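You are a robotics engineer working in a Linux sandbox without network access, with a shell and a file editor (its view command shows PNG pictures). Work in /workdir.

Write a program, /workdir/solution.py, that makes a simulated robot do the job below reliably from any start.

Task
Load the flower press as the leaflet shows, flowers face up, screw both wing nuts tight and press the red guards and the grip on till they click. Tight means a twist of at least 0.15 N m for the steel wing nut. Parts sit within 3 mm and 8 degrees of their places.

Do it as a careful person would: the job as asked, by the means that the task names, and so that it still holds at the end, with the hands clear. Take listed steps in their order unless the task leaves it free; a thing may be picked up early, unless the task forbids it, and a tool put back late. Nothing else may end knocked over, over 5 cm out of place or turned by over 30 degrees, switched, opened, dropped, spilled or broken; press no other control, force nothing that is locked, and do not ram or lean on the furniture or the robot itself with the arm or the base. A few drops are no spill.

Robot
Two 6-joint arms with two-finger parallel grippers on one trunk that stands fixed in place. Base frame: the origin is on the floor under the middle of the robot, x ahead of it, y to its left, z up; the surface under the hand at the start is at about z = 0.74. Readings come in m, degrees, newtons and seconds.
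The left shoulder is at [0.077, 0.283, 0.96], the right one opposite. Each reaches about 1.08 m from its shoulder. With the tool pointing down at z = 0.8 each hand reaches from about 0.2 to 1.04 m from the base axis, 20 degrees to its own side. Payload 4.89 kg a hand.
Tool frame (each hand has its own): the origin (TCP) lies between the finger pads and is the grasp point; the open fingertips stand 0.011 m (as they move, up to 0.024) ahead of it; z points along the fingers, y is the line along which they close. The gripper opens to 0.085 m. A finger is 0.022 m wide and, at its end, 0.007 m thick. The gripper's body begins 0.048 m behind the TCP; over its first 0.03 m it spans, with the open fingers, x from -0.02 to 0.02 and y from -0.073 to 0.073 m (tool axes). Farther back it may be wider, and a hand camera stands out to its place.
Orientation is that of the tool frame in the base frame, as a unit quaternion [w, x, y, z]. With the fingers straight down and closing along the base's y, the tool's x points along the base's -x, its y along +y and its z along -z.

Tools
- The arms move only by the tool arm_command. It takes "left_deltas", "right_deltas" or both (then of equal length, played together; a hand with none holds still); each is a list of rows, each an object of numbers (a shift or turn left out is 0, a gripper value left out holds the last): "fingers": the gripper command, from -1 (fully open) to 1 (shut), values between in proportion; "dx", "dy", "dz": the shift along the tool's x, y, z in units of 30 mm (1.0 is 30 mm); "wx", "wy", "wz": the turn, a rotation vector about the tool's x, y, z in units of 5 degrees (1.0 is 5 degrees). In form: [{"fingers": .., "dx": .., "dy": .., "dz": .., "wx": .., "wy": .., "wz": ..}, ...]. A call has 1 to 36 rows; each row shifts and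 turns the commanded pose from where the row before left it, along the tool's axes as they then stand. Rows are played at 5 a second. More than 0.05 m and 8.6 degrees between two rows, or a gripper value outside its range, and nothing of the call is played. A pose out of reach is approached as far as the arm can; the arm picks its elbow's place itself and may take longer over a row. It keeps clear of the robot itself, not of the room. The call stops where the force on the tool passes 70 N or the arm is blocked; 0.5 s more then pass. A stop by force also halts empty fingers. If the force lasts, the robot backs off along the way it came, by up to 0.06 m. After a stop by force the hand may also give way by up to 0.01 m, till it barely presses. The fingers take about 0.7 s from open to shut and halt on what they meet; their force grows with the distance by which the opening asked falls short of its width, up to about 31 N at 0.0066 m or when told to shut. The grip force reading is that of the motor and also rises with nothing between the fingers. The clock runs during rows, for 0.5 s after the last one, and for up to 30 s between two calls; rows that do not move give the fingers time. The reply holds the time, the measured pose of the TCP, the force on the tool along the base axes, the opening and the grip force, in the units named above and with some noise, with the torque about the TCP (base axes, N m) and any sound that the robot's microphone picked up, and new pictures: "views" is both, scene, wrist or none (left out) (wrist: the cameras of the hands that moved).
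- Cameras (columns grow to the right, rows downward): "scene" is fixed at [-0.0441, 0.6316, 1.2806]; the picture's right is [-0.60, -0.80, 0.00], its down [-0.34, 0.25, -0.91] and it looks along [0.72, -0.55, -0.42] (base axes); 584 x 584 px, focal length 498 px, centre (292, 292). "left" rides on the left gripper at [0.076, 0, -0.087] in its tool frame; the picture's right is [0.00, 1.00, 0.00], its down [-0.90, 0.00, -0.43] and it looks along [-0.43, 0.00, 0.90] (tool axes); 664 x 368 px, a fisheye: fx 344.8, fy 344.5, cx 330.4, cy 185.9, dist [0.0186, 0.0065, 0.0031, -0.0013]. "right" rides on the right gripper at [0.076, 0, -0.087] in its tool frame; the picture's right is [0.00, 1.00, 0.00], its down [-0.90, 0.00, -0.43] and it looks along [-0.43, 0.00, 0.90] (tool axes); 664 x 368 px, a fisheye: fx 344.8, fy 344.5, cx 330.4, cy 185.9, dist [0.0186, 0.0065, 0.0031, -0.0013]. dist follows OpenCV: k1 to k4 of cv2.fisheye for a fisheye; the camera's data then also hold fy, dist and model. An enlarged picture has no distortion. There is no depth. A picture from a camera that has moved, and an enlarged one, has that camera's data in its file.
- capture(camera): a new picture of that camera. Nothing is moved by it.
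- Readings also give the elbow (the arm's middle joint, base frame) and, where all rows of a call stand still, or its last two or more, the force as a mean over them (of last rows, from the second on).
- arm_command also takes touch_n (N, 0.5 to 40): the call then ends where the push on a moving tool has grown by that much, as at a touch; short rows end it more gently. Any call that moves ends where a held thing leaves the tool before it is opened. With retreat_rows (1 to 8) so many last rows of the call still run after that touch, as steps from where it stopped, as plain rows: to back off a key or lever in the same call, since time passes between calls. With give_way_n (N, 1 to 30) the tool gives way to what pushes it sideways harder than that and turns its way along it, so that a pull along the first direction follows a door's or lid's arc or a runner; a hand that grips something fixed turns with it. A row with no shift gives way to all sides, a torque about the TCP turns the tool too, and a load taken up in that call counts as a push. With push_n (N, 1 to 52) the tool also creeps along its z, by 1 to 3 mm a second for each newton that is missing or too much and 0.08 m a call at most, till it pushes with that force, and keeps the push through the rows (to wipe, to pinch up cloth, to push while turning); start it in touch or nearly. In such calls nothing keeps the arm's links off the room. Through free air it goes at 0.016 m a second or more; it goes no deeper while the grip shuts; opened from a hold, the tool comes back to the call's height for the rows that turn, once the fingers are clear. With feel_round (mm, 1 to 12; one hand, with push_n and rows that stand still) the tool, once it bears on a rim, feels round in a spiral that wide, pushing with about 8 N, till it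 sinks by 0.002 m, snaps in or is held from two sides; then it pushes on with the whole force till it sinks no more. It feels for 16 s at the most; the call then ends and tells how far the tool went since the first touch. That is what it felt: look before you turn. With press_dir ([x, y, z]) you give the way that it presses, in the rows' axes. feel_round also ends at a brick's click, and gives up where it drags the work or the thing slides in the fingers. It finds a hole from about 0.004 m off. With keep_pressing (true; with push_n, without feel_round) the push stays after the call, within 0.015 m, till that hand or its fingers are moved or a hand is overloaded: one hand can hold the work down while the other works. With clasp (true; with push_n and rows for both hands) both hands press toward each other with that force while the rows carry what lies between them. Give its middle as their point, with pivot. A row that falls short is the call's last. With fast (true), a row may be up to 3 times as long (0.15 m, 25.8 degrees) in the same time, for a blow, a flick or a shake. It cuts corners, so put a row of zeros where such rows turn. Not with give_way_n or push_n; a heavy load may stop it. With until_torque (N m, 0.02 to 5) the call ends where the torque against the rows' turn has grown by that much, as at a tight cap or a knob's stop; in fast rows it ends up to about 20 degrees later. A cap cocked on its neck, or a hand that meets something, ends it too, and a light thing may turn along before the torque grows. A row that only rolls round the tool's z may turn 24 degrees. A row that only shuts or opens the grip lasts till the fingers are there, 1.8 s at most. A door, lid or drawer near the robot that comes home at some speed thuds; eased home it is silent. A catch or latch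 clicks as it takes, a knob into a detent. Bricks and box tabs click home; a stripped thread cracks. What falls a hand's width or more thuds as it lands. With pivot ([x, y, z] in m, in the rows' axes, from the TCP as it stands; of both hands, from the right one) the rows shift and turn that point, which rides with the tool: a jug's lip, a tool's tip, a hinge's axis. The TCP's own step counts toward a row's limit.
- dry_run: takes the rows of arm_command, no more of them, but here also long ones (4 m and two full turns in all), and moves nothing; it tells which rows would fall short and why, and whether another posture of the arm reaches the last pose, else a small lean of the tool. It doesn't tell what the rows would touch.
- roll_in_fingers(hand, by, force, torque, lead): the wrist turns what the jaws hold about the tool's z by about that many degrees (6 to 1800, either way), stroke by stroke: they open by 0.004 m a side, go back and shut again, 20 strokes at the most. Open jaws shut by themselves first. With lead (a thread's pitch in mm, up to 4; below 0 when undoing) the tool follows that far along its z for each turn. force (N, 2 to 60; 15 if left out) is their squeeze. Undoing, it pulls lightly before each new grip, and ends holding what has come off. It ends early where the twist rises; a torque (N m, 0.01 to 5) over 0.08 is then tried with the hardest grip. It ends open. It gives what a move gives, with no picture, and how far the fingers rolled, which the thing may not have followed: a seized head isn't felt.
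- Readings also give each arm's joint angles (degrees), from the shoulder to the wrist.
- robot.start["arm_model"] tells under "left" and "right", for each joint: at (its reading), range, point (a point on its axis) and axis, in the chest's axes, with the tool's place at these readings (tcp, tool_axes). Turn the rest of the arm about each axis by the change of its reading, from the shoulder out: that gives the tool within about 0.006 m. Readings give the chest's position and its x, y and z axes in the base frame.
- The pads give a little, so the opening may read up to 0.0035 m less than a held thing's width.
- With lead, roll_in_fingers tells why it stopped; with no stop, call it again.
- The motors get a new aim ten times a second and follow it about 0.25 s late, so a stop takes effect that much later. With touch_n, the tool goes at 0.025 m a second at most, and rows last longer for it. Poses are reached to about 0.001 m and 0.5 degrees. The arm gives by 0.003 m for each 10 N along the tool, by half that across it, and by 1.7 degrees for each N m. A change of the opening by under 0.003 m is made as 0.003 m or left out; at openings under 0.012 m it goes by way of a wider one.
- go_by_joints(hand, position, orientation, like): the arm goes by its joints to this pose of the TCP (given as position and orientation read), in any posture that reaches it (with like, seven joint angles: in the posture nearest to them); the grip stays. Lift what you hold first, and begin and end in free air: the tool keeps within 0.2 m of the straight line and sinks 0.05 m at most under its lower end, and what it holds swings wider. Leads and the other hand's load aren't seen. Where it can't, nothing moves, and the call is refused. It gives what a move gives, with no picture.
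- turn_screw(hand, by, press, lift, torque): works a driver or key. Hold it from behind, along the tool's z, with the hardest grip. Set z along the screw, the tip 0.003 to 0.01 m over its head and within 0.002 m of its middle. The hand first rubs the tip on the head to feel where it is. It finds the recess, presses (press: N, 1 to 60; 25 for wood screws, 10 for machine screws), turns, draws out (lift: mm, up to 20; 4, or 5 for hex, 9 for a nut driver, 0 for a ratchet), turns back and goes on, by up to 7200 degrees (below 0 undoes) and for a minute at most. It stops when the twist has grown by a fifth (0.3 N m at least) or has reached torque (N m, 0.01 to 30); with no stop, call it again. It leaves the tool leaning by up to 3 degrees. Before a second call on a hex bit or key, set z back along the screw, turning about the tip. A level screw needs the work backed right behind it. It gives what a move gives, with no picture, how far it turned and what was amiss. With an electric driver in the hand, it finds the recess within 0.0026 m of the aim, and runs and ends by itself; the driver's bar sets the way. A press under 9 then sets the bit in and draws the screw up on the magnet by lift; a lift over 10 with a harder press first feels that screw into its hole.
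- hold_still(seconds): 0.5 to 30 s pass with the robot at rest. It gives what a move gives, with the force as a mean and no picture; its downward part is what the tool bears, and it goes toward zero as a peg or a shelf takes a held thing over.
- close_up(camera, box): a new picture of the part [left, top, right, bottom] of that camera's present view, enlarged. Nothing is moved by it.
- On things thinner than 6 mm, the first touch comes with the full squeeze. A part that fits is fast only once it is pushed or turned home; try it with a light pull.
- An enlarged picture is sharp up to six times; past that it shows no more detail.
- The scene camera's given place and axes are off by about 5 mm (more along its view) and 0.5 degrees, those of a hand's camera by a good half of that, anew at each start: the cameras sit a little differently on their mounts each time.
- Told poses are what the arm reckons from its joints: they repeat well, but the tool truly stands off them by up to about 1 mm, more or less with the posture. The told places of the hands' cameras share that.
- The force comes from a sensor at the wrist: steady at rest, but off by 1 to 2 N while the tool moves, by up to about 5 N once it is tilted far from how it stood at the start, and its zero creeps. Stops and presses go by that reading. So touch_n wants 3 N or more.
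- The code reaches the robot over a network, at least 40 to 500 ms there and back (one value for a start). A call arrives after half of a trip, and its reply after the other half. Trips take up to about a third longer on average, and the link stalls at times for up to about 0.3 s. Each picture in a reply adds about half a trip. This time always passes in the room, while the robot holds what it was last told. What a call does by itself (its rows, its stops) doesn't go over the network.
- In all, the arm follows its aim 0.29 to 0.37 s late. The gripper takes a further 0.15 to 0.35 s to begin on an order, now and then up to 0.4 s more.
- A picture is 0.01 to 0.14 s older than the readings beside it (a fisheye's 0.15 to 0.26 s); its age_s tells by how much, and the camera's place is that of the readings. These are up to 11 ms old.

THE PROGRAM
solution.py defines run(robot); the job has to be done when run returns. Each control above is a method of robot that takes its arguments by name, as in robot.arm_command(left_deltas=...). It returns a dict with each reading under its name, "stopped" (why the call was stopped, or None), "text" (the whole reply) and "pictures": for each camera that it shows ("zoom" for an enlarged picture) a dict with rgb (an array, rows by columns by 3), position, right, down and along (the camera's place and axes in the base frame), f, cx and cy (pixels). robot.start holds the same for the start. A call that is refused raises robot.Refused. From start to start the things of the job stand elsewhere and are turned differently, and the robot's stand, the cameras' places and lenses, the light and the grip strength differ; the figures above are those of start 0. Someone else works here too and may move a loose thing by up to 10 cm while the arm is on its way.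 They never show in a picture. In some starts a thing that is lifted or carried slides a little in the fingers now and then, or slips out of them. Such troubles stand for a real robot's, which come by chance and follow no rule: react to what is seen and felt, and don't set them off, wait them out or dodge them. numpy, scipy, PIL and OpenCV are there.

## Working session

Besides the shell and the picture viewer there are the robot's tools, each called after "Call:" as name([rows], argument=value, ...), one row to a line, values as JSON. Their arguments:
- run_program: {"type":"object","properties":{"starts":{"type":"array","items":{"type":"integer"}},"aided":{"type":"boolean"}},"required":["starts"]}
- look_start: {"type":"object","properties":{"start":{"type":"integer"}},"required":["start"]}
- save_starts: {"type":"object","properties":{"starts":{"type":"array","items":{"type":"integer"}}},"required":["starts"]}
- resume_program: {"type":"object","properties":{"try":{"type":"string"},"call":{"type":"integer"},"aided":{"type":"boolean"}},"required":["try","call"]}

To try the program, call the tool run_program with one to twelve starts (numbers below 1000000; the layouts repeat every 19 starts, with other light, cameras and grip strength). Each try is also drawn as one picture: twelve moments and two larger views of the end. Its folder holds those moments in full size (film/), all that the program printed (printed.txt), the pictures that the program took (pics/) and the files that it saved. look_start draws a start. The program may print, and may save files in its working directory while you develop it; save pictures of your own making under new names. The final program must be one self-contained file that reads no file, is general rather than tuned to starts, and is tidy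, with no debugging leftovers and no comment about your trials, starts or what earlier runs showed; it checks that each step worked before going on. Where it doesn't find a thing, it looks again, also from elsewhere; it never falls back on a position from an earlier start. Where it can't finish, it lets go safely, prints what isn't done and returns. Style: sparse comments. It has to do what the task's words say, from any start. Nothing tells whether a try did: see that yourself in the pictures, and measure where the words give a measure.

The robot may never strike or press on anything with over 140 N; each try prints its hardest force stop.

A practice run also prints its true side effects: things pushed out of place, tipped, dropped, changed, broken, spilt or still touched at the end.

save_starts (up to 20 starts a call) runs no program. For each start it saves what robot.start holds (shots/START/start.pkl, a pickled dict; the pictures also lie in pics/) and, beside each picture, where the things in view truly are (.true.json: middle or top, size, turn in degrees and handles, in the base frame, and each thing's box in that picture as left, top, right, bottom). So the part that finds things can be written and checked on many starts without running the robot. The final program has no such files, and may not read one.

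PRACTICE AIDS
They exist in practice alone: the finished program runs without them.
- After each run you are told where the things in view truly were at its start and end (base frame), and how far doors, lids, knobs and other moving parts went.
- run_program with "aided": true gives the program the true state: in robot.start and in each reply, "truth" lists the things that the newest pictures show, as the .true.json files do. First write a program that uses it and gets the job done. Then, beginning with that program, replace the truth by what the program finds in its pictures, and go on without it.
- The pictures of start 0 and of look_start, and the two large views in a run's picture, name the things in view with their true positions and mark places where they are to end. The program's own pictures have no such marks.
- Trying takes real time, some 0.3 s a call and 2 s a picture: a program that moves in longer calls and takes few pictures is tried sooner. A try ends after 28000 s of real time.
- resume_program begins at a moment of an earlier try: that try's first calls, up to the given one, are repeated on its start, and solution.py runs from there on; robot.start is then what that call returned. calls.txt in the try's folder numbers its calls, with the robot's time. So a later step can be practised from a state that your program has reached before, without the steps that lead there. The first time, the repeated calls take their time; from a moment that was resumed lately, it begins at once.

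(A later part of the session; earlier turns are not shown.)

```bash
cd /workdir; cat src/e_find.py; cat dev/g2.py; cat dev/g1.py
```

```text
# ---------------------------------------------------------------- finding things

BINS = 12


def gradients(image):
    """Edge strength (0 to 1, soft shadows left out) and the direction across the edge."""
    gx, gy = (cv2.Sobel(image, cv2.CV_32F, dx, 1 - dx, scale=1 / 8) for dx in (1, 0))
    product = lambda a, b: cv2.transform(a * b, np.full((1, 3), 3.0)) - 8 / 9 * (a @ np.ones(3, 'f')) * (b @ np.ones(3, 'f'))
    along, across = product(gx, gx) - product(gy, gy), 2 * product(gx, gy)
    strength = np.hypot(along, across) ** 0.5
    strength = np.maximum(strength - 0.7 * cv2.GaussianBlur(strength, (0, 0), 2.5), 0)
    return strength ** 2 / (strength ** 2 + 4), np.arctan2(across, along) / 2


def facing(direction, radians):
    """Near 1 where the direction is within some 15 degrees of this one."""
    square = np.cos(direction - np.float32(radians)) ** 2
    fourth = square * square
    return fourth * fourth * fourth


def edge_channels(view):
    """Maps of about 1 mm a pixel that tell how near an edge of each direction is, and their scale."""
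    if view.channels is None:
        scale = min(1, (view.pose.p[2] - TABLE) / MM / view.f)
        strength, direction = gradients(cv2.resize(view.smooth, None, fx=scale, fy=scale, interpolation=cv2.INTER_AREA))
        maps = [cv2.dilate(strength * facing(direction, k * np.pi / BINS), np.ones((3, 3))) for k in range(BINS)]
        view.channels = np.uint8(255 * cv2.GaussianBlur(np.stack(maps, -1), (0, 0), 1.0) + 0.5), scale
    return view.channels


def sees(view, points):
    return ~lookup(view.hidden, view.project(points), True)


def showing(views, points, most=4):
    shares = [(sees(view, points).mean() / (1 + np.linalg.norm(view.pose.p - points.mean(0))), view) for view in views]
    return [view for share, view in sorted(shares, key=lambda s: -s[0])[:most] if share > 0.3]


def from_above(view, image, grid):
    return cv2.remap(image, view.project(grid).astype(np.float32), None, cv2.INTER_LINEAR)


def level_grid(centre, reach, z, step):
    steps = np.arange(-reach, reach + step / 2, step)
    return np.stack(np.broadcast_arrays(centre[0] + steps[None], centre[1] + steps[:, None], z), -1)


def in_work_area(points):
    return (points[..., 0] > 0.4) & (points[..., 0] < 1.1) & (np.abs(points[..., 1]) < 0.68)


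def peaks(score, size, floor, most):
    rows, columns = np.nonzero((score == cv2.dilate(score, np.ones((size, size)))) & (score > floor))
    return sorted(zip(rows, columns), key=lambda at: -score[at])[:most]


def oblongs(view, size, z):
    """Scores and poses of the outlines of about this length and width that the view shows on this level."""
    step, middle = 1.5 * MM, view.on_level(np.array(view.hidden.shape[::-1]) / 2, z)
    grid = level_grid(middle, min(0.27, 0.8 * np.linalg.norm(middle - view.pose.p)), z, step)
    seen = cv2.erode(sees(view, grid).astype(np.float32), np.ones((5, 5)))
    strength, direction = gradients(from_above(view, cv2.GaussianBlur(view.smooth, (0, 0), view.f / 800), grid))
    n = len(grid)
    best, best_yaw = np.zeros((n, n), np.float32), np.zeros((n, n))
    for yaw in range(0, 180, 3):
        rotation = cv2.getRotationMatrix2D(((n - 1) / 2, (n - 1) / 2), yaw, 1)
        score = 1
        for axis, order, slack, power in ((0, 1, 3, 1 / 3), (1, -1, 7, 1 / 6)):
            response = strength * facing(direction, np.radians(yaw + 90 - 90 * axis)) * seen + 0.12 * (1 - seen)
            response = cv2.dilate(cv2.warpAffine(response, rotation, (n, n)), np.ones((3, 1)[::order]))
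            response = cv2.blur(response, (int(0.85 * size[axis] / step) | 1, 1)[::order])
            response = 0.8 * cv2.dilate(response, np.ones((slack, 1)[::order])) + 0.2 * response + 1e-3
            half = round(size[1 - axis] / 2 / step)
            score = score * cv2.pow(np.roll(response, half, axis) * np.roll(response, -half, axis), power)
        score = cv2.warpAffine(score, rotation, (n, n), flags=cv2.INTER_LINEAR | cv2.WARP_INVERSE_MAP)
        best_yaw[score > best] = yaw
        best = np.maximum(best, score)
    return [(best[at], Pose(grid[at], turn(Z, best_yaw[at]))) for at in peaks(best * seen * in_work_area(grid), 17, 0.4, 10)]


def lumps(views, grid, known):
    """Places of the grid where edges of all directions gather, outside the known things."""
    total, count = np.zeros(grid.shape[:2], np.float32), 0.3
    for view in views:
        channels, scale = edge_channels(view)
        blocked = view.hidden | covered(view, [piece for thing in known for piece in thing.pieces()], 4 / scale)
        clear = cv2.resize(np.float32(~blocked), channels.shape[1::-1])[..., None]
        pooled = cv2.GaussianBlur(channels * clear / 255, (0, 0), 7)
        roundness = cv2.resize(np.exp(np.log(pooled + 1e-3).mean(2)), view.hidden.shape[::-1])
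        seen = sees(view, grid)
        total, count = total + from_above(view, roundness, grid) * seen, count + seen
    score = cv2.GaussianBlur(np.float32(total / count), (0, 0), 1.5) * in_work_area(grid)
    return [grid[at] for at in peaks(score, 11, 0.09, 200)]


def search(shape, pose, views, spread, rounds, frame=None, count=400):
    """The pose within the spread (mm and degrees along and about the part's axes) whose outline meets most edges."""
    random, spread, score = np.random.default_rng(0), np.array(spread, float), 0.0
    for _ in range(rounds):
        pivot, inner = pivot_of(shape, pose, frame)
        steps = random.uniform(-1, 1, (count, 6)) * spread * (np.arange(count) > 0)[:, None]
        turns = pivot.R @ Rotation.from_rotvec(np.radians(steps[:, 3:])).as_matrix()
        places = pivot(steps[:, :3] * MM)
        total, weight = np.zeros(count), 15.0
        for view in views:
            points, normals = outline(shape, pose, view, 50)
            channels, scale = edge_channels(view)
            pixels = view.project(inner(points) @ turns.transpose(0, 2, 1) + places[:, None]) * scale + scale / 2
            x, y = np.moveaxis(np.clip(pixels, 0, np.array(channels.shape[1::-1]) - 1).astype(int), -1, 0)
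            bins = np.round(np.arctan2(normals[:, 1], normals[:, 0]) / np.pi * BINS).astype(int) % BINS
            total += channels[y, x, bins].sum(1) / 255
            weight += len(points)
        k = total.argmax()
        pose, score, spread = Pose(places[k], turns[k]) * inner, total[k] / weight, spread / 2
    return pose, score


def best_of(shape, guesses, views, finalists=3, frame=None):
    """The best pose near any of these (pose, spread) guesses, and its quality from 0 to 1. The first is always tried."""
    rough = [search(shape, pose, views, spread, 1, frame) + (np.array(spread),) for pose, spread in guesses]
    results = []
    for pose, _, spread in rough[:1] + sorted(rough[1:], key=lambda r: -r[1])[:finalists - 1]:
        pose, score = search(shape, pose, views, spread * 0.6, 2, frame)
        pose, share = fit(shape, pose, views, np.minimum(spread, (2, 2, 2, 8, 8, 8)), (2, 1.2, 0.8, 0.6), frame)
        results.append((pose, (score + share) / 2))
    return max(results, key=lambda r: r[1])


def calibrate(things, views):
    """Finds how one hand's camera truly sits, together with the poses of these things."""
    first, step = [thing.pose for thing in things], np.zeros(6 + 6 * len(things))
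    pairs = [(thing, view) for thing in things for view in views if sees(view, thing.pose(thing.shape.points)).mean() > 0.4]

    def apply(step):
        views[0].error[:] = step[:6] * (3, 3, 6, 0.5, 0.5, 0.5)
        for view in views:
            view.correct()
        for thing, pose, own in zip(things, first, step[6:].reshape(-1, 6)):
            thing.pose = pose.nudged(8 * own)

    found = [(edge_marks(t.shape, best_of(t.shape, [(t.pose, (18, 14, 8, 3, 2, 2))], [v])[0], v, 1.5 * MM), t, v) for t, v in pairs]
    for reach in np.array((20, 8, 4, 2.5, 1.5, 1, 0.6)) * MM:
        if reach < 3 * MM:
            found = [(edge_marks(t.shape, t.pose, v, reach), t, v) for t, v in pairs]
        found = [entry for entry in found if entry[0]]
        errors = lambda s: apply(s) or np.concatenate([misfit(m, t.pose, v) for m, t, v in found]) / (0.35 * reach)
        step = improve(errors, np.concatenate([m[3] for m, _, _ in found]), step)
        apply(step)
    return np.percentile([agreement(thing.shape, thing.pose, [view]) for thing, view in pairs], 25)


def tint(rgb):
    """Log red over green, log blue over green, and log green."""
    logs = np.log(rgb.astype(np.float32) + 8)
    return np.stack([logs[..., 0] - logs[..., 1], logs[..., 2] - logs[..., 1], logs[..., 1]], -1)


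def wood(view):
    tints = tint(view.rgb[::6, ::6][~view.hidden[::6, ::6]])
    likely = tints[(np.abs(tints[:, 0] - 0.15) < 0.13) & (np.abs(tints[:, 1] + 0.32) < 0.17) & (tints[:, 2] > 4.6)]
    return np.median(np.vstack([likely] + [(0.12, -0.28, 5.2)] * 200), 0)


FLOWERS = {'pink': (-0.21, -0.69, -0.55), 'yellow': (-0.14, -0.25, -1.39),
           'blue': (-1.35, -1.01, -0.48), 'purple': (-0.85, -1.2, -0.58)}


def flower_on(sheet, views):
    """The colour of the flower on a sheet's upper face and the end that it points to, or None."""
    points = box(range(-46, 47), range(-16, 17), (4,))
    along, marks = [], []
    for view in views:
        seen = points[sees(view, sheet.pose(points))]
        if len(seen) > len(points) / 3:
            logs = np.log(from_above(view, view.rgb, sheet.pose(seen)[None])[0].astype(float) + 8)
            along.append(seen[:, 0])
            marks.append(logs - np.median(logs[logs.sum(1) >= np.median(logs.sum(1))], 0))
    if not marks:
        return None
    along, marks = np.concatenate(along), np.vstack(marks)
    leaves = (marks[:, 1] - np.maximum(marks[:, 0], marks[:, 2]) > 0.12) & (marks[:, 1] < -0.15)
    petals = (marks.min(1) < -0.4) & ~leaves & (np.ptp(marks, axis=1) > 0.25)
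    if min(leaves.mean(), petals.mean()) < 0.015:
        return None
    colour = np.median(marks[petals], 0)
    return min(FLOWERS, key=lambda name: angle(colour, FLOWERS[name])), np.sign(along[petals].mean() - along[leaves].mean())


def identify(thing, views):
    """Whether the thing has the colours of its kind. A sheet gets its name, and its x toward the flower."""
    tints = []
    for view in views:
        inside = covered(view, [thing.pose(piece) for piece in thing.shape.pieces]) & ~view.hidden
        inside = cv2.erode(inside.view(np.uint8), np.ones((3, 3))) > 0
        if inside.sum() > 20:
            tints.append(np.median(tint(view.rgb[inside][::3]), 0) - wood(view))
    if not tints:
        return False
    (red, blue, light), bluest, yellowest = np.median(tints, 0), np.max(tints, 0)[1], np.min(tints, 0)[1]
    green, darkest = red < -0.3 and blue < 0.22, light < -0.9 and blue > -0.18
    if thing.kind == 'sheet' and not green:
        plain = 'divider' if red > 0.02 and yellowest < -0.1 else 'blank' if blue > 0.15 or red < -0.04 else None
        name, end = flower_on(thing, views) or (plain, 1)
        if not name:
            return False
        thing.name, thing.pose = name, thing.pose * Pose(R=turn(Z, 180 * (end < 0)))
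    return {'sheet': not (green or darkest), 'base': red > 0.15 and light < -0.55, 'top': green,
            'guard': red > 0.5 and blue > -0.2, 'nut': red < 0.1 and bluest > -0.08,
            'washer': -0.15 < red < 0.55 and yellowest < -0.5, 'grip': abs(red) < 0.2 and -0.45 < blue < 0.2}[thing.kind]


def lying(yaw):
    return turn(Z, yaw) @ turn(X, 90)


YAWS = range(0, 360, 30)
RESTS = {
    'washer': [(np.eye(3), (8, 8, 6, 40, 40, 0))] + [(lying(yaw), (8, 6, 8, 15, 15, 0)) for yaw in YAWS[:6]],
    'nut': [(lying(yaw) @ turn(X, 8), (8, 4, 8, 20, 15, 15)) for yaw in YAWS] + [(turn(Z, yaw), (8, 8, 4, 5, 5, 15)) for yaw in YAWS[:6]],
    'guard': [(R, (7, 7, 3, 2, 2, 0)) for R in (np.eye(3), turn(X, 180))] + [(lying(yaw), (7, 4, 7, 5, 15, 0)) for yaw in YAWS],
    'grip': [(lying(yaw), (10, 4, 13, 15, 15, 0)) for yaw in YAWS] + [(R, (10, 10, 6, 5, 5, 0)) for R in (np.eye(3), turn(X, 180))],
}
SURE = {'sheet': 0.6, 'top': 0.6, 'base': 0.5, 'washer': 0.5, 'nut': 0.52, 'guard': 0.45, 'grip': 0.45}
PLAIN = 0.57


def examine(thing, views, thorough=False):
    """Takes the thing's pose anew from views of about its place. Tells whether it is there."""
    shape = thing.shape
    if thing.kind in BOARDS:
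        guesses = [(thing.pose, (8, 8, 3, 1, 1, 4) if thing.kind == 'base' else (8, 5, 8, roll, roll / 2, 3)) for roll in (4, 24)]
        if thorough and thing.kind != 'base':
            level = Pose(thing.middle, turn(Z, heading(thing.pose.R[:, 0])))
            leans = [turn(X, s * roll) for s in (-1, 1) for roll in (38, 55, 72)] + [turn(Y, pitch) for pitch in (-22, 22)]
            guesses += [(level * Pose(R=R) * Pose(-shape.middle), (10, 9, 9, 11, 8, 3)) for R in leans]
    else:
        guesses = [(thing.pose, (3, 3, 3, 8, 8, 8 * (thing.kind == 'nut')))]
        guesses += [(Pose(thing.middle, R) * Pose(-shape.middle), spread) for R, spread in RESTS[thing.kind]]
    thing.pose, thing.quality = best_of(shape, guesses, views, 4 + 3 * thorough + 2 * (thing.kind == 'grip'))
    thing.pose = thing.pose.shifted(Z * max(0, TABLE - thing.pose(shape.points)[:, 2].min()))
    if thing.kind == 'washer' and thing.pose.R[2, 2] < 0:
        thing.pose = thing.pose * Pose(2 * shape.middle, turn(X, 180))
    return thing.quality > SURE[thing.kind] and identify(thing, views)


def distinct(things):
    kept = []
    for thing in sorted(things, key=lambda thing: -thing.quality):
        if not any(np.linalg.norm(other.middle - thing.middle) < min(0.02, thing.shape.size[0]) for other in kept):
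            kept.append(thing)
    return kept


def coincide(thing, other):
    """Whether the two would take up the same room."""
    if thing.kind in BOARDS and other.kind not in BOARDS:
        return False
    inside = np.abs(other.pose.inverse()(thing.middle) - other.shape.middle) < other.shape.size / 2 + 0.001
    return inside.all() or thing.kind == other.kind and thing.name == other.name and np.linalg.norm(thing.middle - other.middle) < 0.012


def holes_show(board, views):
    face_on = [view for view in views if unit(view.pose.p - board.middle) @ board.pose.R[:, 2] > 0.4]
    return agreement(Shape(board.shape.rims), board.pose, face_on) > 0.35


def find_boards(kinds, views, levels, thorough=False):
    """The boards of these kinds that the views show with their upper faces about on these levels."""
    sizes = {kind: tuple(SHAPES['base' if kind == 'base' else 'sheet'].size) for kind in kinds}
    outlines = {size: [o for view, z, share in itertools.product(views, levels, (1, 0.7)[:1 + thorough])
                       for o in oblongs(view, (size[0], share * size[1]), z)] for size in set(sizes.values())}
    things = []
    for kind in kinds:
        drop = Z * (SHAPES[kind].size[2] if kind != 'top' else 0.005)
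        for thing in distinct(Thing(kind, pose.shifted(-drop), quality=score) for score, pose in outlines[sizes[kind]]):
            seeing = showing(views, thing.pose(thing.shape.points))
            if (thorough or identify(thing, seeing[:1])) and examine(thing, seeing, thorough):
                things += [thing] * (not thorough or holes_show(thing, seeing))
    return distinct(things)


def find_press(press, parts, views):
    """The press's pose, by the outline of whatever lies on top of it."""
    board = ([press] + [part for part in parts if part.kind in BOARDS])[-1]
    z = TABLE + board.shape.size[2] + (0 if board is press else board.pose.p[2])
    found = [press.pose] + [pose for view in views for _, pose in oblongs(view, board.shape.size, z)]
    yaw = heading(press.pose.R[:, 0])
    guesses = [(Pose([*pose.p[:2], TABLE], turn(Z, yaw + wrap(heading(pose.R[:, 0]) - yaw, 180))), (7, 5, 0.5, 0, 0, 4))
               for pose in found if apart(pose.p, press.pose.p) < 0.25]
    return best_of(press.shape, guesses, views, 6)[0]


def find_small(kinds, views, spots):
    things = []
    for spot, kind in itertools.product(spots, kinds):
        thing = Thing(kind, Pose(spot + Z * 0.005 * (kind == 'grip') - SHAPES[kind].middle))
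        seeing = showing(views, spot + box((-15, 15), (-15, 15), (0,)), 3)
        if seeing and examine(thing, seeing):
            things.append(thing)
    return distinct(things)


class Ground:
    """A map of the table: where it is bare, how high rails and unknown lumps are, and what stands behind the work."""
    STEP, RAIL, LUMP = 3 * MM, 8 * MM, 19 * MM

    def __init__(self):
        self.grid = level_grid((0.75, 0), 0.7, TABLE + 0.004, self.STEP)
        self.height = np.zeros(self.grid.shape[:2])
        self.inside = self.table = np.zeros(self.height.shape, bool)
        self.front, self.walls = 0, np.zeros((0, 3))

    def cells(self, points):
        return (np.asarray(points)[..., :2] - self.grid[0, 0, :2]) / self.STEP

    def fill(self, points, margin=0):
        mask = np.zeros(self.height.shape, np.uint8)
        cv2.fillConvexPoly(mask, cv2.convexHull(np.round(self.cells(points)).astype(np.int32)), 1)
        return ndimage.maximum_filter(mask, 2 * margin + 1) > 0

    def survey(self, views, things):
        edges, foreign, count = (np.zeros(self.height.shape) for _ in range(3))
        for view in views:
            blocked = view.hidden | covered(view, [piece for thing in things for piece in thing.pieces()], view.f / 60)
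            seen = ~lookup(blocked, view.project(self.grid), True)
            edges += seen * from_above(view, cv2.dilate(gradients(view.smooth)[0], np.ones((5, 5))), self.grid)
            foreign += seen * (np.abs(tint(from_above(view, view.rgb, self.grid)) - wood(view))[..., :2].max(2) > 0.13)
            count += seen
        solid = lambda mask, size: ndimage.binary_opening(ndimage.binary_closing(mask, np.ones((3, 3))), np.ones((size, size)))
        rough, foreign = solid(edges > 0.4 * count, 4), foreign > 0.7 * count
        self.height = np.where(rough & solid(foreign, 4), self.LUMP, self.RAIL * rough)
        for thing in things:
            self.account_for(thing)
        patches = ndimage.label(self.height)[0]
        self.height[(np.bincount(patches.ravel())[patches] < 50) & (self.height < self.LUMP)] = 0

        cloud, foreign = np.vstack([thing.cloud() for thing in things]), solid(foreign, 11)
        self.front, among = cloud[:, 0].min(), self.fill(cloud)
        around = np.stack([cloud.min(0) / MM - [0, 20, 0], cloud.max(0) / MM + [70, 20, 0]], 1)
        self.inside = self.fill(box(*around)) & ~ndimage.maximum_filter(foreign, 17) | among
        tall = foreign & ~among & (self.grid[..., 0] > np.median([thing.middle[0] for thing in things]) + 0.1)
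        self.table = (ndimage.distance_transform_edt(~among) * self.STEP < 0.24) & ~tall
        rise = 3 * ndimage.distance_transform_edt(tall) * self.STEP
        self.walls = (self.grid + Z * rise[..., None])[::3, ::3][(tall & (rise < 0.25))[::3, ::3]]

    def account_for(self, thing):
        """Takes a known thing out of the map. Under one that lies raised there may be rails, and shadow round it."""
        raised = thing.kind in ('sheet', 'top', 'washer') and thing.middle[2] - TABLE > thing.shape.middle[2] + 0.003
        self.height[self.fill(thing.cloud(), 5) & (self.height > self.RAIL) & (raised and thing.kind != 'washer')] = self.RAIL
        self.height[self.fill(thing.cloud())] = self.RAIL * raised

    def exposure(self, point):
        """The cost of handling a thing so near the table's front that it could fall off."""
        return 20 * max(0, self.front + 0.09 - point[0])

    def points(self, height):
        return self.grid[(self.height == height) & self.inside] * [1, 1, 0] + Z * (TABLE + height)

    def bareness(self, things):
        """For each cell, how far the table is bare around it."""
        taken = (self.height > 0) | ~self.inside
        for thing in things:
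            taken |= self.fill(thing.cloud())
        return ndimage.distance_transform_edt(~taken) * self.STEP
exec(open('/workdir/dev/lib.py').read())
G=pickle.load(open('/workdir/data/grips.pkl','rb'))
def mk(g):
    out=[]
    for p in g['pics']:
        p=dict(p); p['rgb']=cv2.imdecode(p['enc'],1); out.append(prepare(View(p,p['error'],Pose(*p['tool']),p['opening'])))
    return out
def aim(V):
    A=np.zeros((3,3)); b=np.zeros(3)
    for v in V:
        r=unit(v.rays(np.array(v.rgb.shape[1::-1])/2)); P=np.eye(3)-np.outer(r,r); A+=P; b+=P@v.pose.p
    return np.linalg.solve(A+1e-9*np.eye(3),b)
def job(i):
    g=G[i]; V=mk(g); out=[]
    for cre in (0,1):
        SHAPES['grip'].creases=[ring(14,22.2),ring(14,30)]*cre
        t=Thing('grip',Pose(aim(V)-SHAPES['grip'].middle)); r=examine(t,V,True)
        out.append('%s q%.2f sh%.2f z%.1f t%.0f y%.0f m%s'%(int(bool(r)),t.quality,agreement(t.shape,t.pose,V),t.pose.p[2]*1e3,angle(t.pose.R[:,2],Z),heading(t.pose.R[:,2]),(t.middle*1e3).round()))
    return '%s %s q%.2f | '%(g['run'],g['ns'],g['q'])+' | '.join(out)
if __name__=='__main__':
    seen=set(); I=[]
    for i,g in enumerate(G):
        if g['q']<.6 or g['run'] not in seen: I.append(i)
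        if g['q']>=.6: seen.add(g['run'])
    for l in mp.Pool(2).map(job,I,1): print(l)
exec(open('/workdir/dev/lib.py').read())
import os
# collects close-up views of grip inspections
out=[]
for f in sorted(glob.glob('/workdir/runs/04[3-9]*/log.txt')+glob.glob('/workdir/runs/05*/log.txt')):
    run=f.split('/')[3]; T=open(f).read().split('\n'); L=None
    for a,b in zip(T,T[1:]):
        m=re.search(r'= inspect (\w+) grip\(([-\d.]+) ([-\d.]+) ([-\d.]+) y([-\d.]+) t([-\d.]+)\) q([\d.]+)',b)
        if not m: continue
        ns=list(map(int,re.findall(r'v(\d+)',a.split('q')[0])))
        if not ns: continue
        L=L or pickle.load(open(f'/workdir/runs/{run}/log.pkl','rb'))
        d=np.array(list(map(float,re.search(r' d \[(.*?)\]',a)[1].split())))
        F=[x for x in pickle.load(open(f'/workdir/runs/{run}/fits.pkl','rb')) if x[0]==ns[0]]
        out.append(dict(run=run,ok=m[1]=='True',q=float(m[7]),pics=[{k:v for k,v in L[n].items() if k!='truth'} for n in ns],ns=ns,end=F[0][3].mean(0),d=d))
pickle.dump(out,open('/workdir/data/grips.pkl','wb')); print(len(out))
```

```bash
cd /workdir; cat src/h_job.py
```

```text
# ---------------------------------------------------------------- the job

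Step = namedtuple('Step', 'name x z')
PLATES = ('divider', 'pink', 'divider', 'yellow', 'divider', 'blue', 'divider', 'purple', 'divider', 'top')
STEPS = [Step(name, 0, BASE_TOP + i * SHEET) for i, name in enumerate(PLATES)]
STEPS += [Step(name, x, z) for name, z in (('washer', STACK_TOP), ('nut', 76), ('guard', 94.5)) for x in (-STUD_X, STUD_X)]
STEPS += [Step('grip', 0, STACK_TOP - 6)]
HOME = {'nut': STACK_TOP + 5, 'guard': 92, 'grip': STACK_TOP - 10}
OPEN, FORK, FORK_OPEN, SLACK, TIGHT = 0.085, 0.018, 0.046, 0.004, 0.29
LEVEL = np.eye(3)

SURVEY = [(0.57, 0.42, 15), (0.69, 0.47, 12), (0.76, 0.42, -6), (0.69, 0.27, 12), (0.76, 0.12, -6), (0.69, 0.07, 12), (0.57, 0.12, 15)]
ROUNDABOUT = [(0.25, 0, 22), (0.22, -75, 0), (0.28, -130, -5), (0.25, -30, -22), (0.2, 0, 0), (0.25, 40, -20),
              (0.28, 120, -5), (0.22, 75, 18)]


def kind_of(name):
    return name if name in SHAPES else 'sheet'


class Job:
    def __init__(self, robot):
        self.arms = [Arm(robot, 'left'), Arm(robot, 'right')]
        self.ground, self.press = Ground(), None
        self.things, self.parts, self.failed = [], [], []
        self.todo = list(STEPS)
        self.taken = self.lost = self.offered = None
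        self.misses = 0

    # ------------------------------------------------------------ moving about

    def known(self):
        return self.things + [self.press] * bool(self.press)

    def boards(self):
        return [thing for thing in self.things if thing.kind in BOARDS]

    def space(self, *but, more=()):
        clouds = [thing.cloud() for thing in self.known() if thing not in but]
        return Space([*clouds, self.ground.walls, *more], *map(self.ground.points, (Ground.RAIL, Ground.LUMP)), self.failed)

    def travel(self, arm, goal, opening=None, beside=False):
        """Moves a hand through free air; the other one goes to rest first, unless it is to stay beside it."""
        other = self.arms[arm is self.arms[0]]
        if not beside:
            self.rest(other)
        space = self.space(arm.load and self.taken[0], more=[other.cloud()])
        if opening is not None and abs(opening - arm.opening) < 0.003:
            opening = None
        for _ in range(2):
            up, across, down = space.route(arm, goal, max(arm.opening, opening or 0))
            if (arm.follow(up + across + down, still=0) if opening is None else
                    arm.follow(up, still=0) or arm.follow(across + down, opening, max(0, 7 - len(across + down)))):
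                raise Trouble(f'the {arm.name} hand was stopped on its way')
            if np.linalg.norm(arm.pose.p - goal.p) < 0.004 and np.trace(goal.R.T @ arm.pose.R) > 2.997:
                arm.aim = arm.aim.shifted(0.4 * (arm.pose.p - arm.aim.p))
                return
            arm.aim = arm.pose
        raise Trouble(f'the {arm.name} hand does not come to its place')

    def rest(self, arm):
        if np.linalg.norm(arm.aim.p - arm.rest.p) > 0.01:
            self.travel(arm, arm.rest, beside=True)

    # ------------------------------------------------------------ looking

    def survey(self, arm, shift=(0, 0, 0), yaw=0):
        views = []
        for x, y, tilt in SURVEY:
            R = downward(yaw * arm.side, tilt)
            eye = (np.array([x, y, 1.1]) + shift) * [1, arm.side, 1]
            self.travel(arm, arm.drawn_in(Pose(eye - R @ CAMERA_MOUNT.p, R)), OPEN)
            views.append(arm.look())
        return views

    def views_of(self, point, distance, count=2, width=1.0, but=None):
        """Pictures of the point from sides that differ and from which nothing hides it."""
        space, others = self.space(), self.space(but).points
        others = others[(others[:, 2] > point[2] + 0.008) & (np.linalg.norm(others - point, axis=1) > 0.03)] - point
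        options = []
        for arm, yaw, tilt, more in itertools.product(self.arms, range(-90, 91, 30), (-6, -22, -38), (0, 0.04, 0.1)):
            pose = vantage(point, distance + more, heading(point - arm.shoulder) + yaw, tilt)
            cost = arm.strain(pose) + 12 * more - tilt / 40 - 2 * arm.side * point[1] + 0.3 * (arm.aim.p[0] < 0.51)
            if cost < np.inf:
                ray = unit(pose(CAMERA_MOUNT.p) - point)
                hidden = np.linalg.norm(np.cross(others, ray), axis=1).min(initial=1) < 0.015
                options.append((cost + 2 * hidden, arm, pose, ray))
        views, rays = [], []
        while options and len(views) < count:
            options.sort(key=lambda o: -o[0] - sum(2 * max(0, 1 - angle(o[3], ray) / 40) + 5 * (o[1] is not arm) for ray in rays))
            _, chosen, pose, ray = options.pop()
            if space.free(chosen, pose, OPEN, 10):
                arm = chosen
                self.travel(arm, pose, OPEN)
                views.append(arm.look(point, width))
                rays.append(ray)
        return views

    def inspect(self, thing):
        size = thing.shape.size.max()
        views = self.views_of(thing.middle, 0.15 + size / 2, width=size + 0.09, but=thing)
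        return bool(views) and examine(thing, views, True)

    def confirm(self, thing):
        """Looks at a known thing from close by, and forgets it if it is not there."""
        middle = thing.middle
        if not self.inspect(thing):
            self.things.remove(thing)
            self.lost = middle
        return thing in self.things

    def missing(self):
        """What is still needed and not known; a blank sheet may be a missing flower that lies face down."""
        known = Counter(thing.name for thing in self.things)
        missing = Counter(step.name for step in self.todo) - known
        return missing + Counter(blank=sum(missing[name] for name in FLOWERS) - known['blank'])

    def adopt(self, candidates, close_by=True, least=0.0):
        """Adds the best of the candidates to the known things, as far as such things are missing."""
        for thing in sorted(candidates, key=lambda thing: -thing.quality):
            present = self.known() + [part.at(self.press.pose * part.pose) for part in self.parts]
            new = lambda: self.missing()[thing.name] and not any(coincide(thing, other) for other in present)
            if new() and (not close_by or self.inspect(thing) and thing.quality > least and new()):
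                self.things.append(thing)
                self.ground.account_for(thing)

    def search(self, views, levels, thorough=False):
        kinds = {kind_of(name) for name in self.missing()}
        self.adopt(find_boards(kinds & set(BOARDS), views, [TABLE + level * MM for level in levels], thorough))
        if kinds - set(BOARDS):
            spots = lumps(views, level_grid((0.75, 0), 0.68, TABLE + 0.009, 0.002), self.known())
            spots = [spot for spot in spots if lookup(self.ground.table, self.ground.cells(spot))][:40]
            spots += list(self.press.pose(box(range(-45, 46, 15), (-10, 10), (STACK_TOP + 7,)))) * (len(self.parts) >= len(PLATES))
            self.adopt(find_small(sorted(kinds - set(BOARDS)), views, spots), least=0 if thorough else PLAIN)

    def calibrate(self, arm, views):
        """Finds how the hand's camera sits, from pictures taken round some sheets."""
        for attempt in range(3):
            sheets = [thing for thing in find_boards(['sheet'], views, [TABLE + 0.014]) if thing.name != 'blank']
            if sheets:
                middle = min(sheets, key=lambda t: apart(t.middle, (0.68, 0.3 * arm.side)) + angle(t.pose.R[:, 2], Z) / 100).middle
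                for distance, yaw, tilt in ROUNDABOUT:
                    pose = vantage(middle, distance, yaw, tilt)
                    if arm.strain(pose) < np.inf and self.space().free(arm, pose, OPEN, 12):
                        self.travel(arm, pose, OPEN)
                        views = views + [arm.look()]
                if calibrate(sorted(sheets, key=lambda t: apart(t.middle, middle))[:3], views) > 0.5:
                    return
            arm.camera_error[:] = 0
            views = self.survey(arm, (-0.02 * attempt, 0.03, 0))
        raise Trouble(f'the {arm.name} camera could not be calibrated')

    def look_around(self):
        """Calibrates both cameras and finds the press and its parts."""
        views = []
        for arm in self.arms:
            own = self.survey(arm)
            self.things = find_boards(['base'], own, [TABLE + 0.014])
            self.calibrate(arm, own)
            views += own
        self.things = []
        for attempt in range(3):
            bases = find_boards(['base'], views, [TABLE + 0.014])
            if bases:
                self.press = bases[0]
                self.adopt(find_boards(['sheet', 'top'], views, [TABLE + 0.014]), False)
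                self.ground.survey(views, self.known())
                self.search(views, ())
                if self.missing():
                    self.search(self.survey_anew(0), (14,))
                self.ground.survey(views, self.known())
                return
            views = self.survey_anew(attempt)
        raise Trouble('the base of the press was not found')

    def survey_anew(self, attempt):
        shift, yaw = (((0.03, 0.05, -0.03), -15), ((-0.04, -0.05, -0.05), 20), ((0, 0.1, 0), 0))[attempt % 3]
        return [view for arm in self.arms for view in self.survey(arm, shift, yaw)]

    def look_for_lost(self):
        """Looks round the place where a thing went missing or turned up, then over the whole table."""
        if self.lost is None:
            return
        point = np.array([*self.lost[:2], TABLE + 0.02])
        for thing in sorted(self.things, key=lambda thing: apart(thing.middle, point)):
            if not self.missing() and apart(thing.middle, point) < 0.2:
                self.confirm(thing)
        self.lost, wanted = None, sum(self.missing().values())
        if wanted:
            views = self.views_of(point, 0.33, 4, but=self.press)
            self.search(views, (14, 36, 60, 95) if apart(point, self.press.middle) < 0.2 else (14,), thorough=True)
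            if sum(self.missing().values()) >= wanted:
                self.search(self.survey_anew(0), (14,))

    def choose(self, things, step):
        """The one that was last handled, else the one that is easiest to bring to the step's seat."""
        def effort(thing):
            move = self.plan(thing, self.seats(step)) if len(things) > 1 else None
            return (move.cost if move else 20) + 3 * apart(thing.middle, self.press.middle)

        return self.taken[0] if self.taken and self.taken[0] in things else min(things, key=effort)

    def fetch(self, step):
        """A thing for this step whose pose has just been taken from close by."""
        name = step.name
        for attempt in range(6):
            self.look_for_lost()
            names = [name] + ['blank'] * (name in FLOWERS and self.missing()[name])
            named = [thing for thing in self.things if thing.name in names]
            if not named:
                self.search(self.survey_anew(attempt + 1), (14, 50), thorough=attempt > 1)
                continue
            thing = self.choose(named, step)
            if self.confirm(thing) and thing.name in names:
                return thing
        raise GiveUp(f'no {name} can be found')

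    def fit_press(self, views, twist=3):
        """Corrects the press's pose, by its top alone if the rest is not plain. Tells whether it is about where it was."""
        first = Pose([*self.press.pose.p[:2], TABLE], turn(Z, heading(self.press.pose.R[:, 0])))
        for shape, sure in zip([self.press.shape] + self.press.shape.extras[2:], (0.5, 0.6)):
            pose, quality = fit(shape, first, views, (3, 3, 0.5, 0.05, 0.05, twist))
            if quality > sure - 0.05 * min(3, self.misses):
                self.press.pose = Pose(pose.p, turn(Z, heading(pose.R[:, 0])))
                return True
        self.misses += 1
        return False

    def see_press(self, views=None):
        """Takes the press's pose anew, and looks further afield if it has been moved."""
        centre = lambda: self.press.pose(Z * 0.045)
        views = views or self.views_of(centre(), 0.24, but=self.press)
        for attempt in range(3):
            if self.fit_press(views):
                return
            wide = self.survey_anew(attempt) if attempt else self.views_of(centre(), 0.36, 3, but=self.press)
            self.press.pose = find_press(self.press, self.parts, wide)
            views = self.views_of(centre(), 0.24, but=self.press)
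        raise Trouble('the press cannot be found')

    def see_part(self, step, pose, spread):
        """The step's part in the press's frame if it is seen about at this pose there, else None."""
        part = Thing(kind_of(step.name), pose)
        others = [other for other in self.parts if other.step != step]
        self.press.shape = press_shape(others + [part])
        try:
            views = self.views_of(self.press.pose(part.middle * [0.6, 1, 1]), 0.23, but=self.press)
            self.see_press(views)
        finally:
            self.press.shape = press_shape(self.parts)
        shape = part.shape if part.kind != 'grip' else SHAPES['head']
        guesses = [(self.press.pose * pose * Pose(R=turn(Z, yaw)), (1, 1, spread, 2, 1, 1 if part.kind in BOARDS else 15))
                   for yaw in (range(0, 180, 30) if part.kind == 'nut' else (0,))]
        part.pose, part.quality = best_of(shape, guesses, views)
        if part.quality < SURE[part.kind] - 0.05 or not identify(part, views) or part.name != step.name:
            return None
        seen = self.press.pose.inverse() * part.pose
        if apart(seen.p, pose.p) > 0.003 or angle(seen.R[:, 2], Z) > 8:
            return None
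        height = step.z * MM if part.kind in BOARDS else seen.p[2]
        part.pose, part.step = Pose([*seen.p[:2], height], turn(Z, heading(seen.R[:, 0]))), step
        return part

    def note(self, part):
        self.parts = [other for other in self.parts if other.step != part.step] + [part]
        self.press.shape, self.misses = press_shape(self.parts), 0

    def part_of(self, step, anew):
        part = next(part for part in self.parts if part.step == step)
        halfway = Pose([*part.pose.p[:2], (step.z + HOME[step.name]) / 2 * MM])
        return anew and self.see_part(step, halfway, 4) or part

    def see_load(self, arm, width=1.0):
        """Takes the held thing's pose in the hand anew. Returns the picture, with that thing masked."""
        view, (thing, frame) = arm.look(arm.carried.middle, width), (arm.carried, arm.pose.R)
        pose, quality = fit(thing.shape, thing.pose, [view], (2, 0.7, 1.5, 2, 5, 2), frame=frame)
        if quality < 0.7:
            slid, _ = best_of(thing.shape, [(thing.pose, (s, 1, s, 4, 2.5 * s, 3)) for s in (4, 8, 12)], [view], frame=frame)
            pose, quality = max((pose, quality), (slid, agreement(thing.shape, slid, [view]) - 0.05), key=lambda r: r[1])
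< truncated lines 282-418 >
...e.inverse()
        self.travel(arm, goal().shifted(Z * 0.03))
        self.see_load(arm)
        for _ in range(2):
            if arm.pose.p[2] - goal().p[2] > 0.003 and arm.feel(goal().shifted(-Z * 0.002)):
                arm.move(arm.aim.shifted(Z * 0.5 * MM))
        if arm.pose.p[2] - goal().p[2] > (move.drop + 3 + 2 * (arm.load.kind != 'base')) * MM:
            self.lost = arm.carried.middle
            self.ground.height[self.ground.fill([self.lost])] = Ground.RAIL
            raise Trouble('something lies on the place that was to be free')
        self.release(arm)

    def shift(self, thing, move):
        self.take(thing, move)
        self.set_down(move)
        thing.pose = move.place.pose
        if thing is not self.press:
            self.things.append(thing)

    def clear_round(self, thing):
        """Sets aside one of the things that lie next to this one. Tells whether there was one."""
        points = thing.cloud()[::3]
        gap = lambda other: 0 if other in self.in_the_way(thing) else cdist(points, other.cloud()).min()
        for other in sorted((other for other in self.things if other is not thing and gap(other) < 0.06), key=gap):
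            rests = [(0, turn(Z, yaw) @ (other.pose.R if other.kind in HOME else LEVEL)) for yaw in YAWS]
            keep_off = np.vstack([points, self.press.cloud()[::3]])
            places = (place for place in self.spots(other, other.middle, rests, 0.008)
                      if cdist(place.pose(other.shape.points[::5]), keep_off).min() > 0.06)
            places = list(itertools.islice(places, 400))
            if self.plan(other, places):
                if self.confirm(other) and (move := self.plan(other, places)):
                    self.shift(other, move)
                return True
        return False

    def clear_slide(self, thing, options):
        """The cheapest of the (cost, arm, tool, way) options along which the shut fingers are clear."""
        space = self.space(thing)
        for cost, arm, tool, way in sorted(options, key=lambda option: option[0]):
            poses = [tool.shifted(way * share) for share in (0, 0.5, 1)]
            if cost < np.inf and all(min(space.room(arm, pose, 0), space.gap(pose, finger_boxes(0))) >= 1 for pose in poses):
                self.travel(arm, tool.shifted(Z * (np.ptp(thing.cloud()[:, 2]) + 0.012)), 0.0)
                self.things.remove(thing)
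                self.failed, self.lost = [], thing.middle + way
                return arm, tool, way
        raise Trouble(f'there is no way to move the {thing.name}')

    def drag(self, thing):
        """Pulls a flat thing toward bare table, with the shut fingertips on top of it."""
        middle, half = thing.middle, self.press.shape.size / 2
        local = self.press.pose.inverse()(middle)
        outward = self.press.pose.R @ unit((local - np.clip(local, -half, half)) * [1, 1, 0])
        flat = turn(Z, heading(thing.pose.R[:, 0]))
        ways = [(place.pose(thing.shape.middle) - middle) * [1, 1, 0] for place in self.spots(thing, middle, [(0, flat)], 0.014)]
        way = next((way for way in ways if np.linalg.norm(way) > 0.02 and unit(way) @ outward > -0.05), outward * 0.04)
        way, options = unit(way) * min(0.07, np.linalg.norm(way)), []
        for arm, yaw, tilt, out in itertools.product(self.arms, range(0, 360, 15), (0, 20, 35), (0, 4, 8, 12, 16)):
            R = downward(heading(self.press.pose.R[:, 0]) + yaw, tilt)
            tool = Pose(middle + outward * out * MM - R @ [-0.011 * (tilt > 0), 0, finger_reach(0)], R)
            options.append((arm.strain(tool) + tilt / 30 + out / 10, arm, tool, way))
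        arm, tool, way = self.clear_slide(thing, options)
        arm.feel(tool.shifted(Z * (TABLE - middle[2])))
        for _ in range(int(np.linalg.norm(way) / 0.005)):
            if arm.push(4, arm.path(arm.aim, arm.aim.shifted(unit(way) * 0.005), 0.002)) or np.hypot(*arm.force[:2]) > 9:
                break

    def shove(self, thing):
        """Pushes a small thing toward bare table, with the shut fingertips behind it."""
        middle, cloud, options = thing.middle, thing.cloud(), []
        bare = self.ground.bareness([other for other in self.known() if other is not thing])
        for arm, yaw, quarter, tilt in itertools.product(self.arms, range(0, 360, 15), range(0, 360, 90), (0, 25)):
            way, R = turn(Z, yaw) @ X, downward(yaw + quarter, tilt)
            tool = Pose(middle - way * (((middle - cloud) @ way).max() + 0.017) - R @ Z * finger_reach(0), R)
            tool = tool.shifted(Z * (cloud[:, 2].min() - TABLE + (2.5 - height_of(tool, finger_boxes(0))) * MM))
            room = np.minimum(0.03, lookup(bare, self.ground.cells(middle + np.outer((-0.02, 0.015, 0.03, 0.04), way)))).mean()
            options.append((arm.strain(tool) + tilt / 30 - 200 * room + 3 * self.ground.exposure(middle + way * 0.04), arm, tool, way * 0.04))
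        arm, tool, way = self.clear_slide(thing, options)
        if arm.feel(tool):
            arm.move(arm.aim.shifted(Z * MM))
        arm.feel(arm.aim.shifted(way), 5, 0.04)
        arm.move(arm.aim.shifted(-way / 8))

    def put_on(self, step, move):
        """Threads the held part onto its studs, or into its hole, and lets it go there."""
        arm, kind = move.arm, move.arm.load.kind
        seat, entry = self.press.pose.inverse() * move.place.pose, STACK_TOP if kind == 'grip' else STUD_TOP
        goal = lambda z: self.press.pose * seat.shifted(Z * (z - step.z) * MM) * arm.load.pose.inverse()
        height = lambda: self.press.pose.inverse()(arm.carried.pose.p)[2] / MM
        self.offered = seat
        for _ in range(3):
            aside = self.press.pose.R[:, 1] * 0.07 * (kind in BOARDS)
            standoff = min((goal(entry + 22).shifted(s * aside) for s in (-1, 1)), key=lambda pose: self.ground.exposure(
                pose.p - X * 0.05) + apart(pose.p, arm.shoulder) + 100 * apart(pose.p, arm.drawn_in(pose).p))
            self.travel(arm, arm.drawn_in(standoff))
            if not self.fit_press([self.see_load(arm)], 0.25 if kind in BOARDS else 3):
                raise Trouble('the press is not where it was')
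            arm.move(arm.drawn_in(goal(entry + 8 + 14 * (kind in BOARDS))))
            self.see_load(arm, arm.load.shape.size.max() + 0.04)
            if arm.strain(goal(step.z), -0.008) == np.inf or angle(goal(0).R[:, 2], -Z) > move.place.lean + 10:
                raise Trouble(f'the {step.name} has slid too far in the fingers')
            arm.settle(goal(entry + 3))
            if arm.feel(goal(entry - 9)) and kind not in BOARDS and height() > entry - 3:
                arm.push(6)
                if height() > entry - 3:
                    arm.push(8, feel_round=3)
            if height() < entry - 3:
                break
        else:
            raise Trouble(f'the {step.name} does not go on')
        if kind == 'nut':
            arm.feel(goal(step.z - 4), 3)
            arm.push(4, arm.turning(180, goal(0)(arm.load.pose.p), 7.5))
        elif kind not in HOME:
            drop = release_height(arm, move.place._replace(pose=self.press.pose * seat), arm.load.pose,
                                  HOLDS[kind].width, self.space())
            if arm.feel(goal(step.z + (move.drop + 5 if drop is None else drop) + 0.5), 6, 0.006):
                arm.move(arm.aim.shifted(Z * MM))
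        self.release(arm)

    def recover(self):
        """Puts back what a hand still holds, or notes where it has lost it."""
        for arm in self.arms:
            if not arm.load:
                continue
            (thing, tool), width = self.taken, HOLDS[arm.load.kind].width * MM
            if arm.opening > width - 0.006:
                try:
                    self.travel(arm, tool.shifted(Z * 0.03))
                    arm.feel(tool)
                    thing.pose = self.release(arm).pose
                    self.things += [thing] * (thing is not self.press)
                    continue
                except Trouble:
                    pass
            self.lost = None if thing is self.press else arm.carried.middle
            arm.grip(width + SPARE * MM)

    # ------------------------------------------------------------ the steps

    def bring_press_near(self):
        for _ in range(5):
            if self.workable(self.press):
                return
            self.look_for_lost()
            self.see_press()
            move = self.nearer_press()
            there = self.press.at(move.place.pose) if move else self.press
            if move and not self.in_the_way(there) and (move := self.plan(self.press, [move.place])):
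                self.shift(self.press, move)
                self.see_press()
            elif not self.clear_round(there):
                raise Trouble('there is no way to bring the press within reach')

    def load(self, step):
        """Does one piece of what is needed to get the step's part in place. Tells whether it is there."""
        if self.offered:
            if self.taken[0] in self.things:
                self.see_press()
            elif part := self.see_part(step, self.offered, 3):
                self.note(part)
                self.lost = self.taken = self.offered = None
                return True
            elif self.lost is None:
                self.lost = self.press.pose(self.offered.p)
            self.offered = None
        self.bring_press_near()
        thing = self.fetch(step)
        goals = self.seats(step) if thing.name == step.name else self.stands(thing)
        move = self.plan(thing, goals)
        if move and thing.name == step.name:
            self.take(thing, move)
            self.put_on(step, move)
        elif move := move or self.detour(thing, goals):
            self.shift(thing, move)
        elif not (self.hemmed_in(thing) and self.clear_round(thing)):
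            (self.shove if thing.kind in HOME else self.drag)(thing)
        return False

    def stroke(self, arm, axis):
        """Half a turn of the nut between the loosely shut fingers. Tells whether it has become tight."""
        zero, end = arm.moment[2], arm.posture(arm.aim)[1] + 180
        arm.grip(FORK)
        twist = 0
        for _ in range(4):
            left = wrap(end - arm.posture(arm.aim)[1] - 90) + 90
            stopped = arm.follow(arm.turning(max(left, 5), axis, 5.2), until_torque=max(0.1, 0.25 - max(0, twist)))
            twist = arm.moment[2] - zero
            if twist > TIGHT or not stopped:
                arm.grip(FORK_OPEN)
                return twist > TIGHT
            if arm.opening > FORK + 0.004 or 'left the tool' in arm.reply['stopped']:
                break
        raise Trouble('the fingers slip on the nut')

    def tighten(self, step, attempt):
        nut = self.part_of(step, attempt)
        options = list(teams(self.arms, self.press, step.x, self.space(self.press)))
        if not options:
            self.bring_press_near()
            raise Trouble('the nut cannot be worked on')
        worker, helper, stop = options[attempt % len(options)]
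        wings = heading((self.press.pose * nut.pose).R[:, 0])
        forks = [over_press(self.press, step.x, HOME['nut'] + 4.4 + finger_reach(FORK) / MM, downward(wings + d))
                 for d in range(0, 360, 10) if abs(wrap(d, 180)) <= 20]
        fork = min(forks, key=lambda pose: abs(worker.posture(pose)[1] + 90))
        self.travel(helper, stop * STANDOFF, 0.0)
        helper.feel(stop)
        helper.feel(helper.aim.shifted(self.press.pose.R[:, 1] * -np.sign(step.x) * SLACK))
        try:
            self.travel(worker, worker.drawn_in(fork.shifted(Z * 0.04)), FORK_OPEN, beside=True)
            before = self.press.pose([step.x * MM, 0, 0])
            if not self.fit_press([worker.look()]):
                raise Trouble('the press is not where it was')
            fork = fork.shifted(self.press.pose([step.x * MM, 0, 0]) - before)
            if worker.feel(fork.shifted(Z * MM)):
                raise Trouble('the fingers do not come down beside the nut')
            worker.settle(fork)
            for _ in range(15):
                tight = self.stroke(worker, fork.p)
                if tight:
                    break
                worker.move(fork)
        finally:
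            worker.grip(FORK_OPEN)
            helper.move(stop * STANDOFF)
            self.rest(worker)
        nut = self.see_part(step, Pose([*nut.pose.p[:2], HOME['nut'] * MM]), 2)
        if nut:
            self.note(nut)
        return bool(nut) and tight and nut.pose.p[2] / MM < HOME['nut'] + 3

    def press_home(self, step, attempt):
        part = self.part_of(step, attempt)
        space, top = self.space(), (part.pose.p[2] + part.shape.size[2] + finger_reach(0)) / MM
        poses = [(arm, over_press(self.press, step.x, top, downward(yaw))) for arm in self.arms for yaw in range(-90, 91, 15)]
        arm, tool = min(poses, key=lambda p: p[0].strain(p[1]) + 5 * (space.room(p[0], p[1].shifted(Z * 0.006), 0) < 3))
        clicked = lambda: any(arm.clicked for arm in self.arms)
        self.travel(arm, arm.drawn_in(tool.shifted(Z * 0.025)), 0.0)
        if not arm.feel(tool.shifted(-Z * 0.005)):
            raise Trouble(f'the fingers missed the {step.name}')
        for newtons in (12, 22, 32, 42, 52, 52):
            if newtons <= 22 or not clicked():
                arm.push(newtons)
        arm.move(tool.shifted(Z * 0.012))
        part = self.see_part(step, Pose([*part.pose.p[:2], HOME[step.name] * MM]), 2)
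        if part:
            self.note(part)
        return bool(part) and clicked()

    def persist(self, action, tries):
        for attempt in range(tries):
            try:
                if action(attempt):
                    return
            except Trouble as trouble:
                print(f'Trying again: {trouble}.')
                self.recover()
        raise GiveUp('it failed too often')

    def do(self):
        self.persist(lambda _: self.look_around() or True, 2)
        for step in STEPS:
            self.persist(lambda _: self.load(step), 16)
            if step.name == 'nut':
                # The second nut settles the stack, so the first is tightened once more.
                for nut in [part.step for part in self.parts[::-1] if part.kind == 'nut']:
                    self.persist(lambda attempt: self.tighten(nut, attempt), 6)
            elif step.name in HOME:
                self.persist(lambda attempt: self.press_home(step, attempt), 6)
            self.todo.remove(step)

    def withdraw(self):
        self.recover()
        for arm in self.arms:
            self.rest(arm)


def run(robot):
    job = Job(robot)
    try:
        job.do()
    except (GiveUp, robot.Refused) as reason:
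        print(f'Stopped: {reason}. Not done: {", ".join(step.name for step in job.todo)}.')
    try:
        job.withdraw()
    except (Trouble, robot.Refused) as reason:
        print(f'The hands could not go to rest: {reason}.')
```

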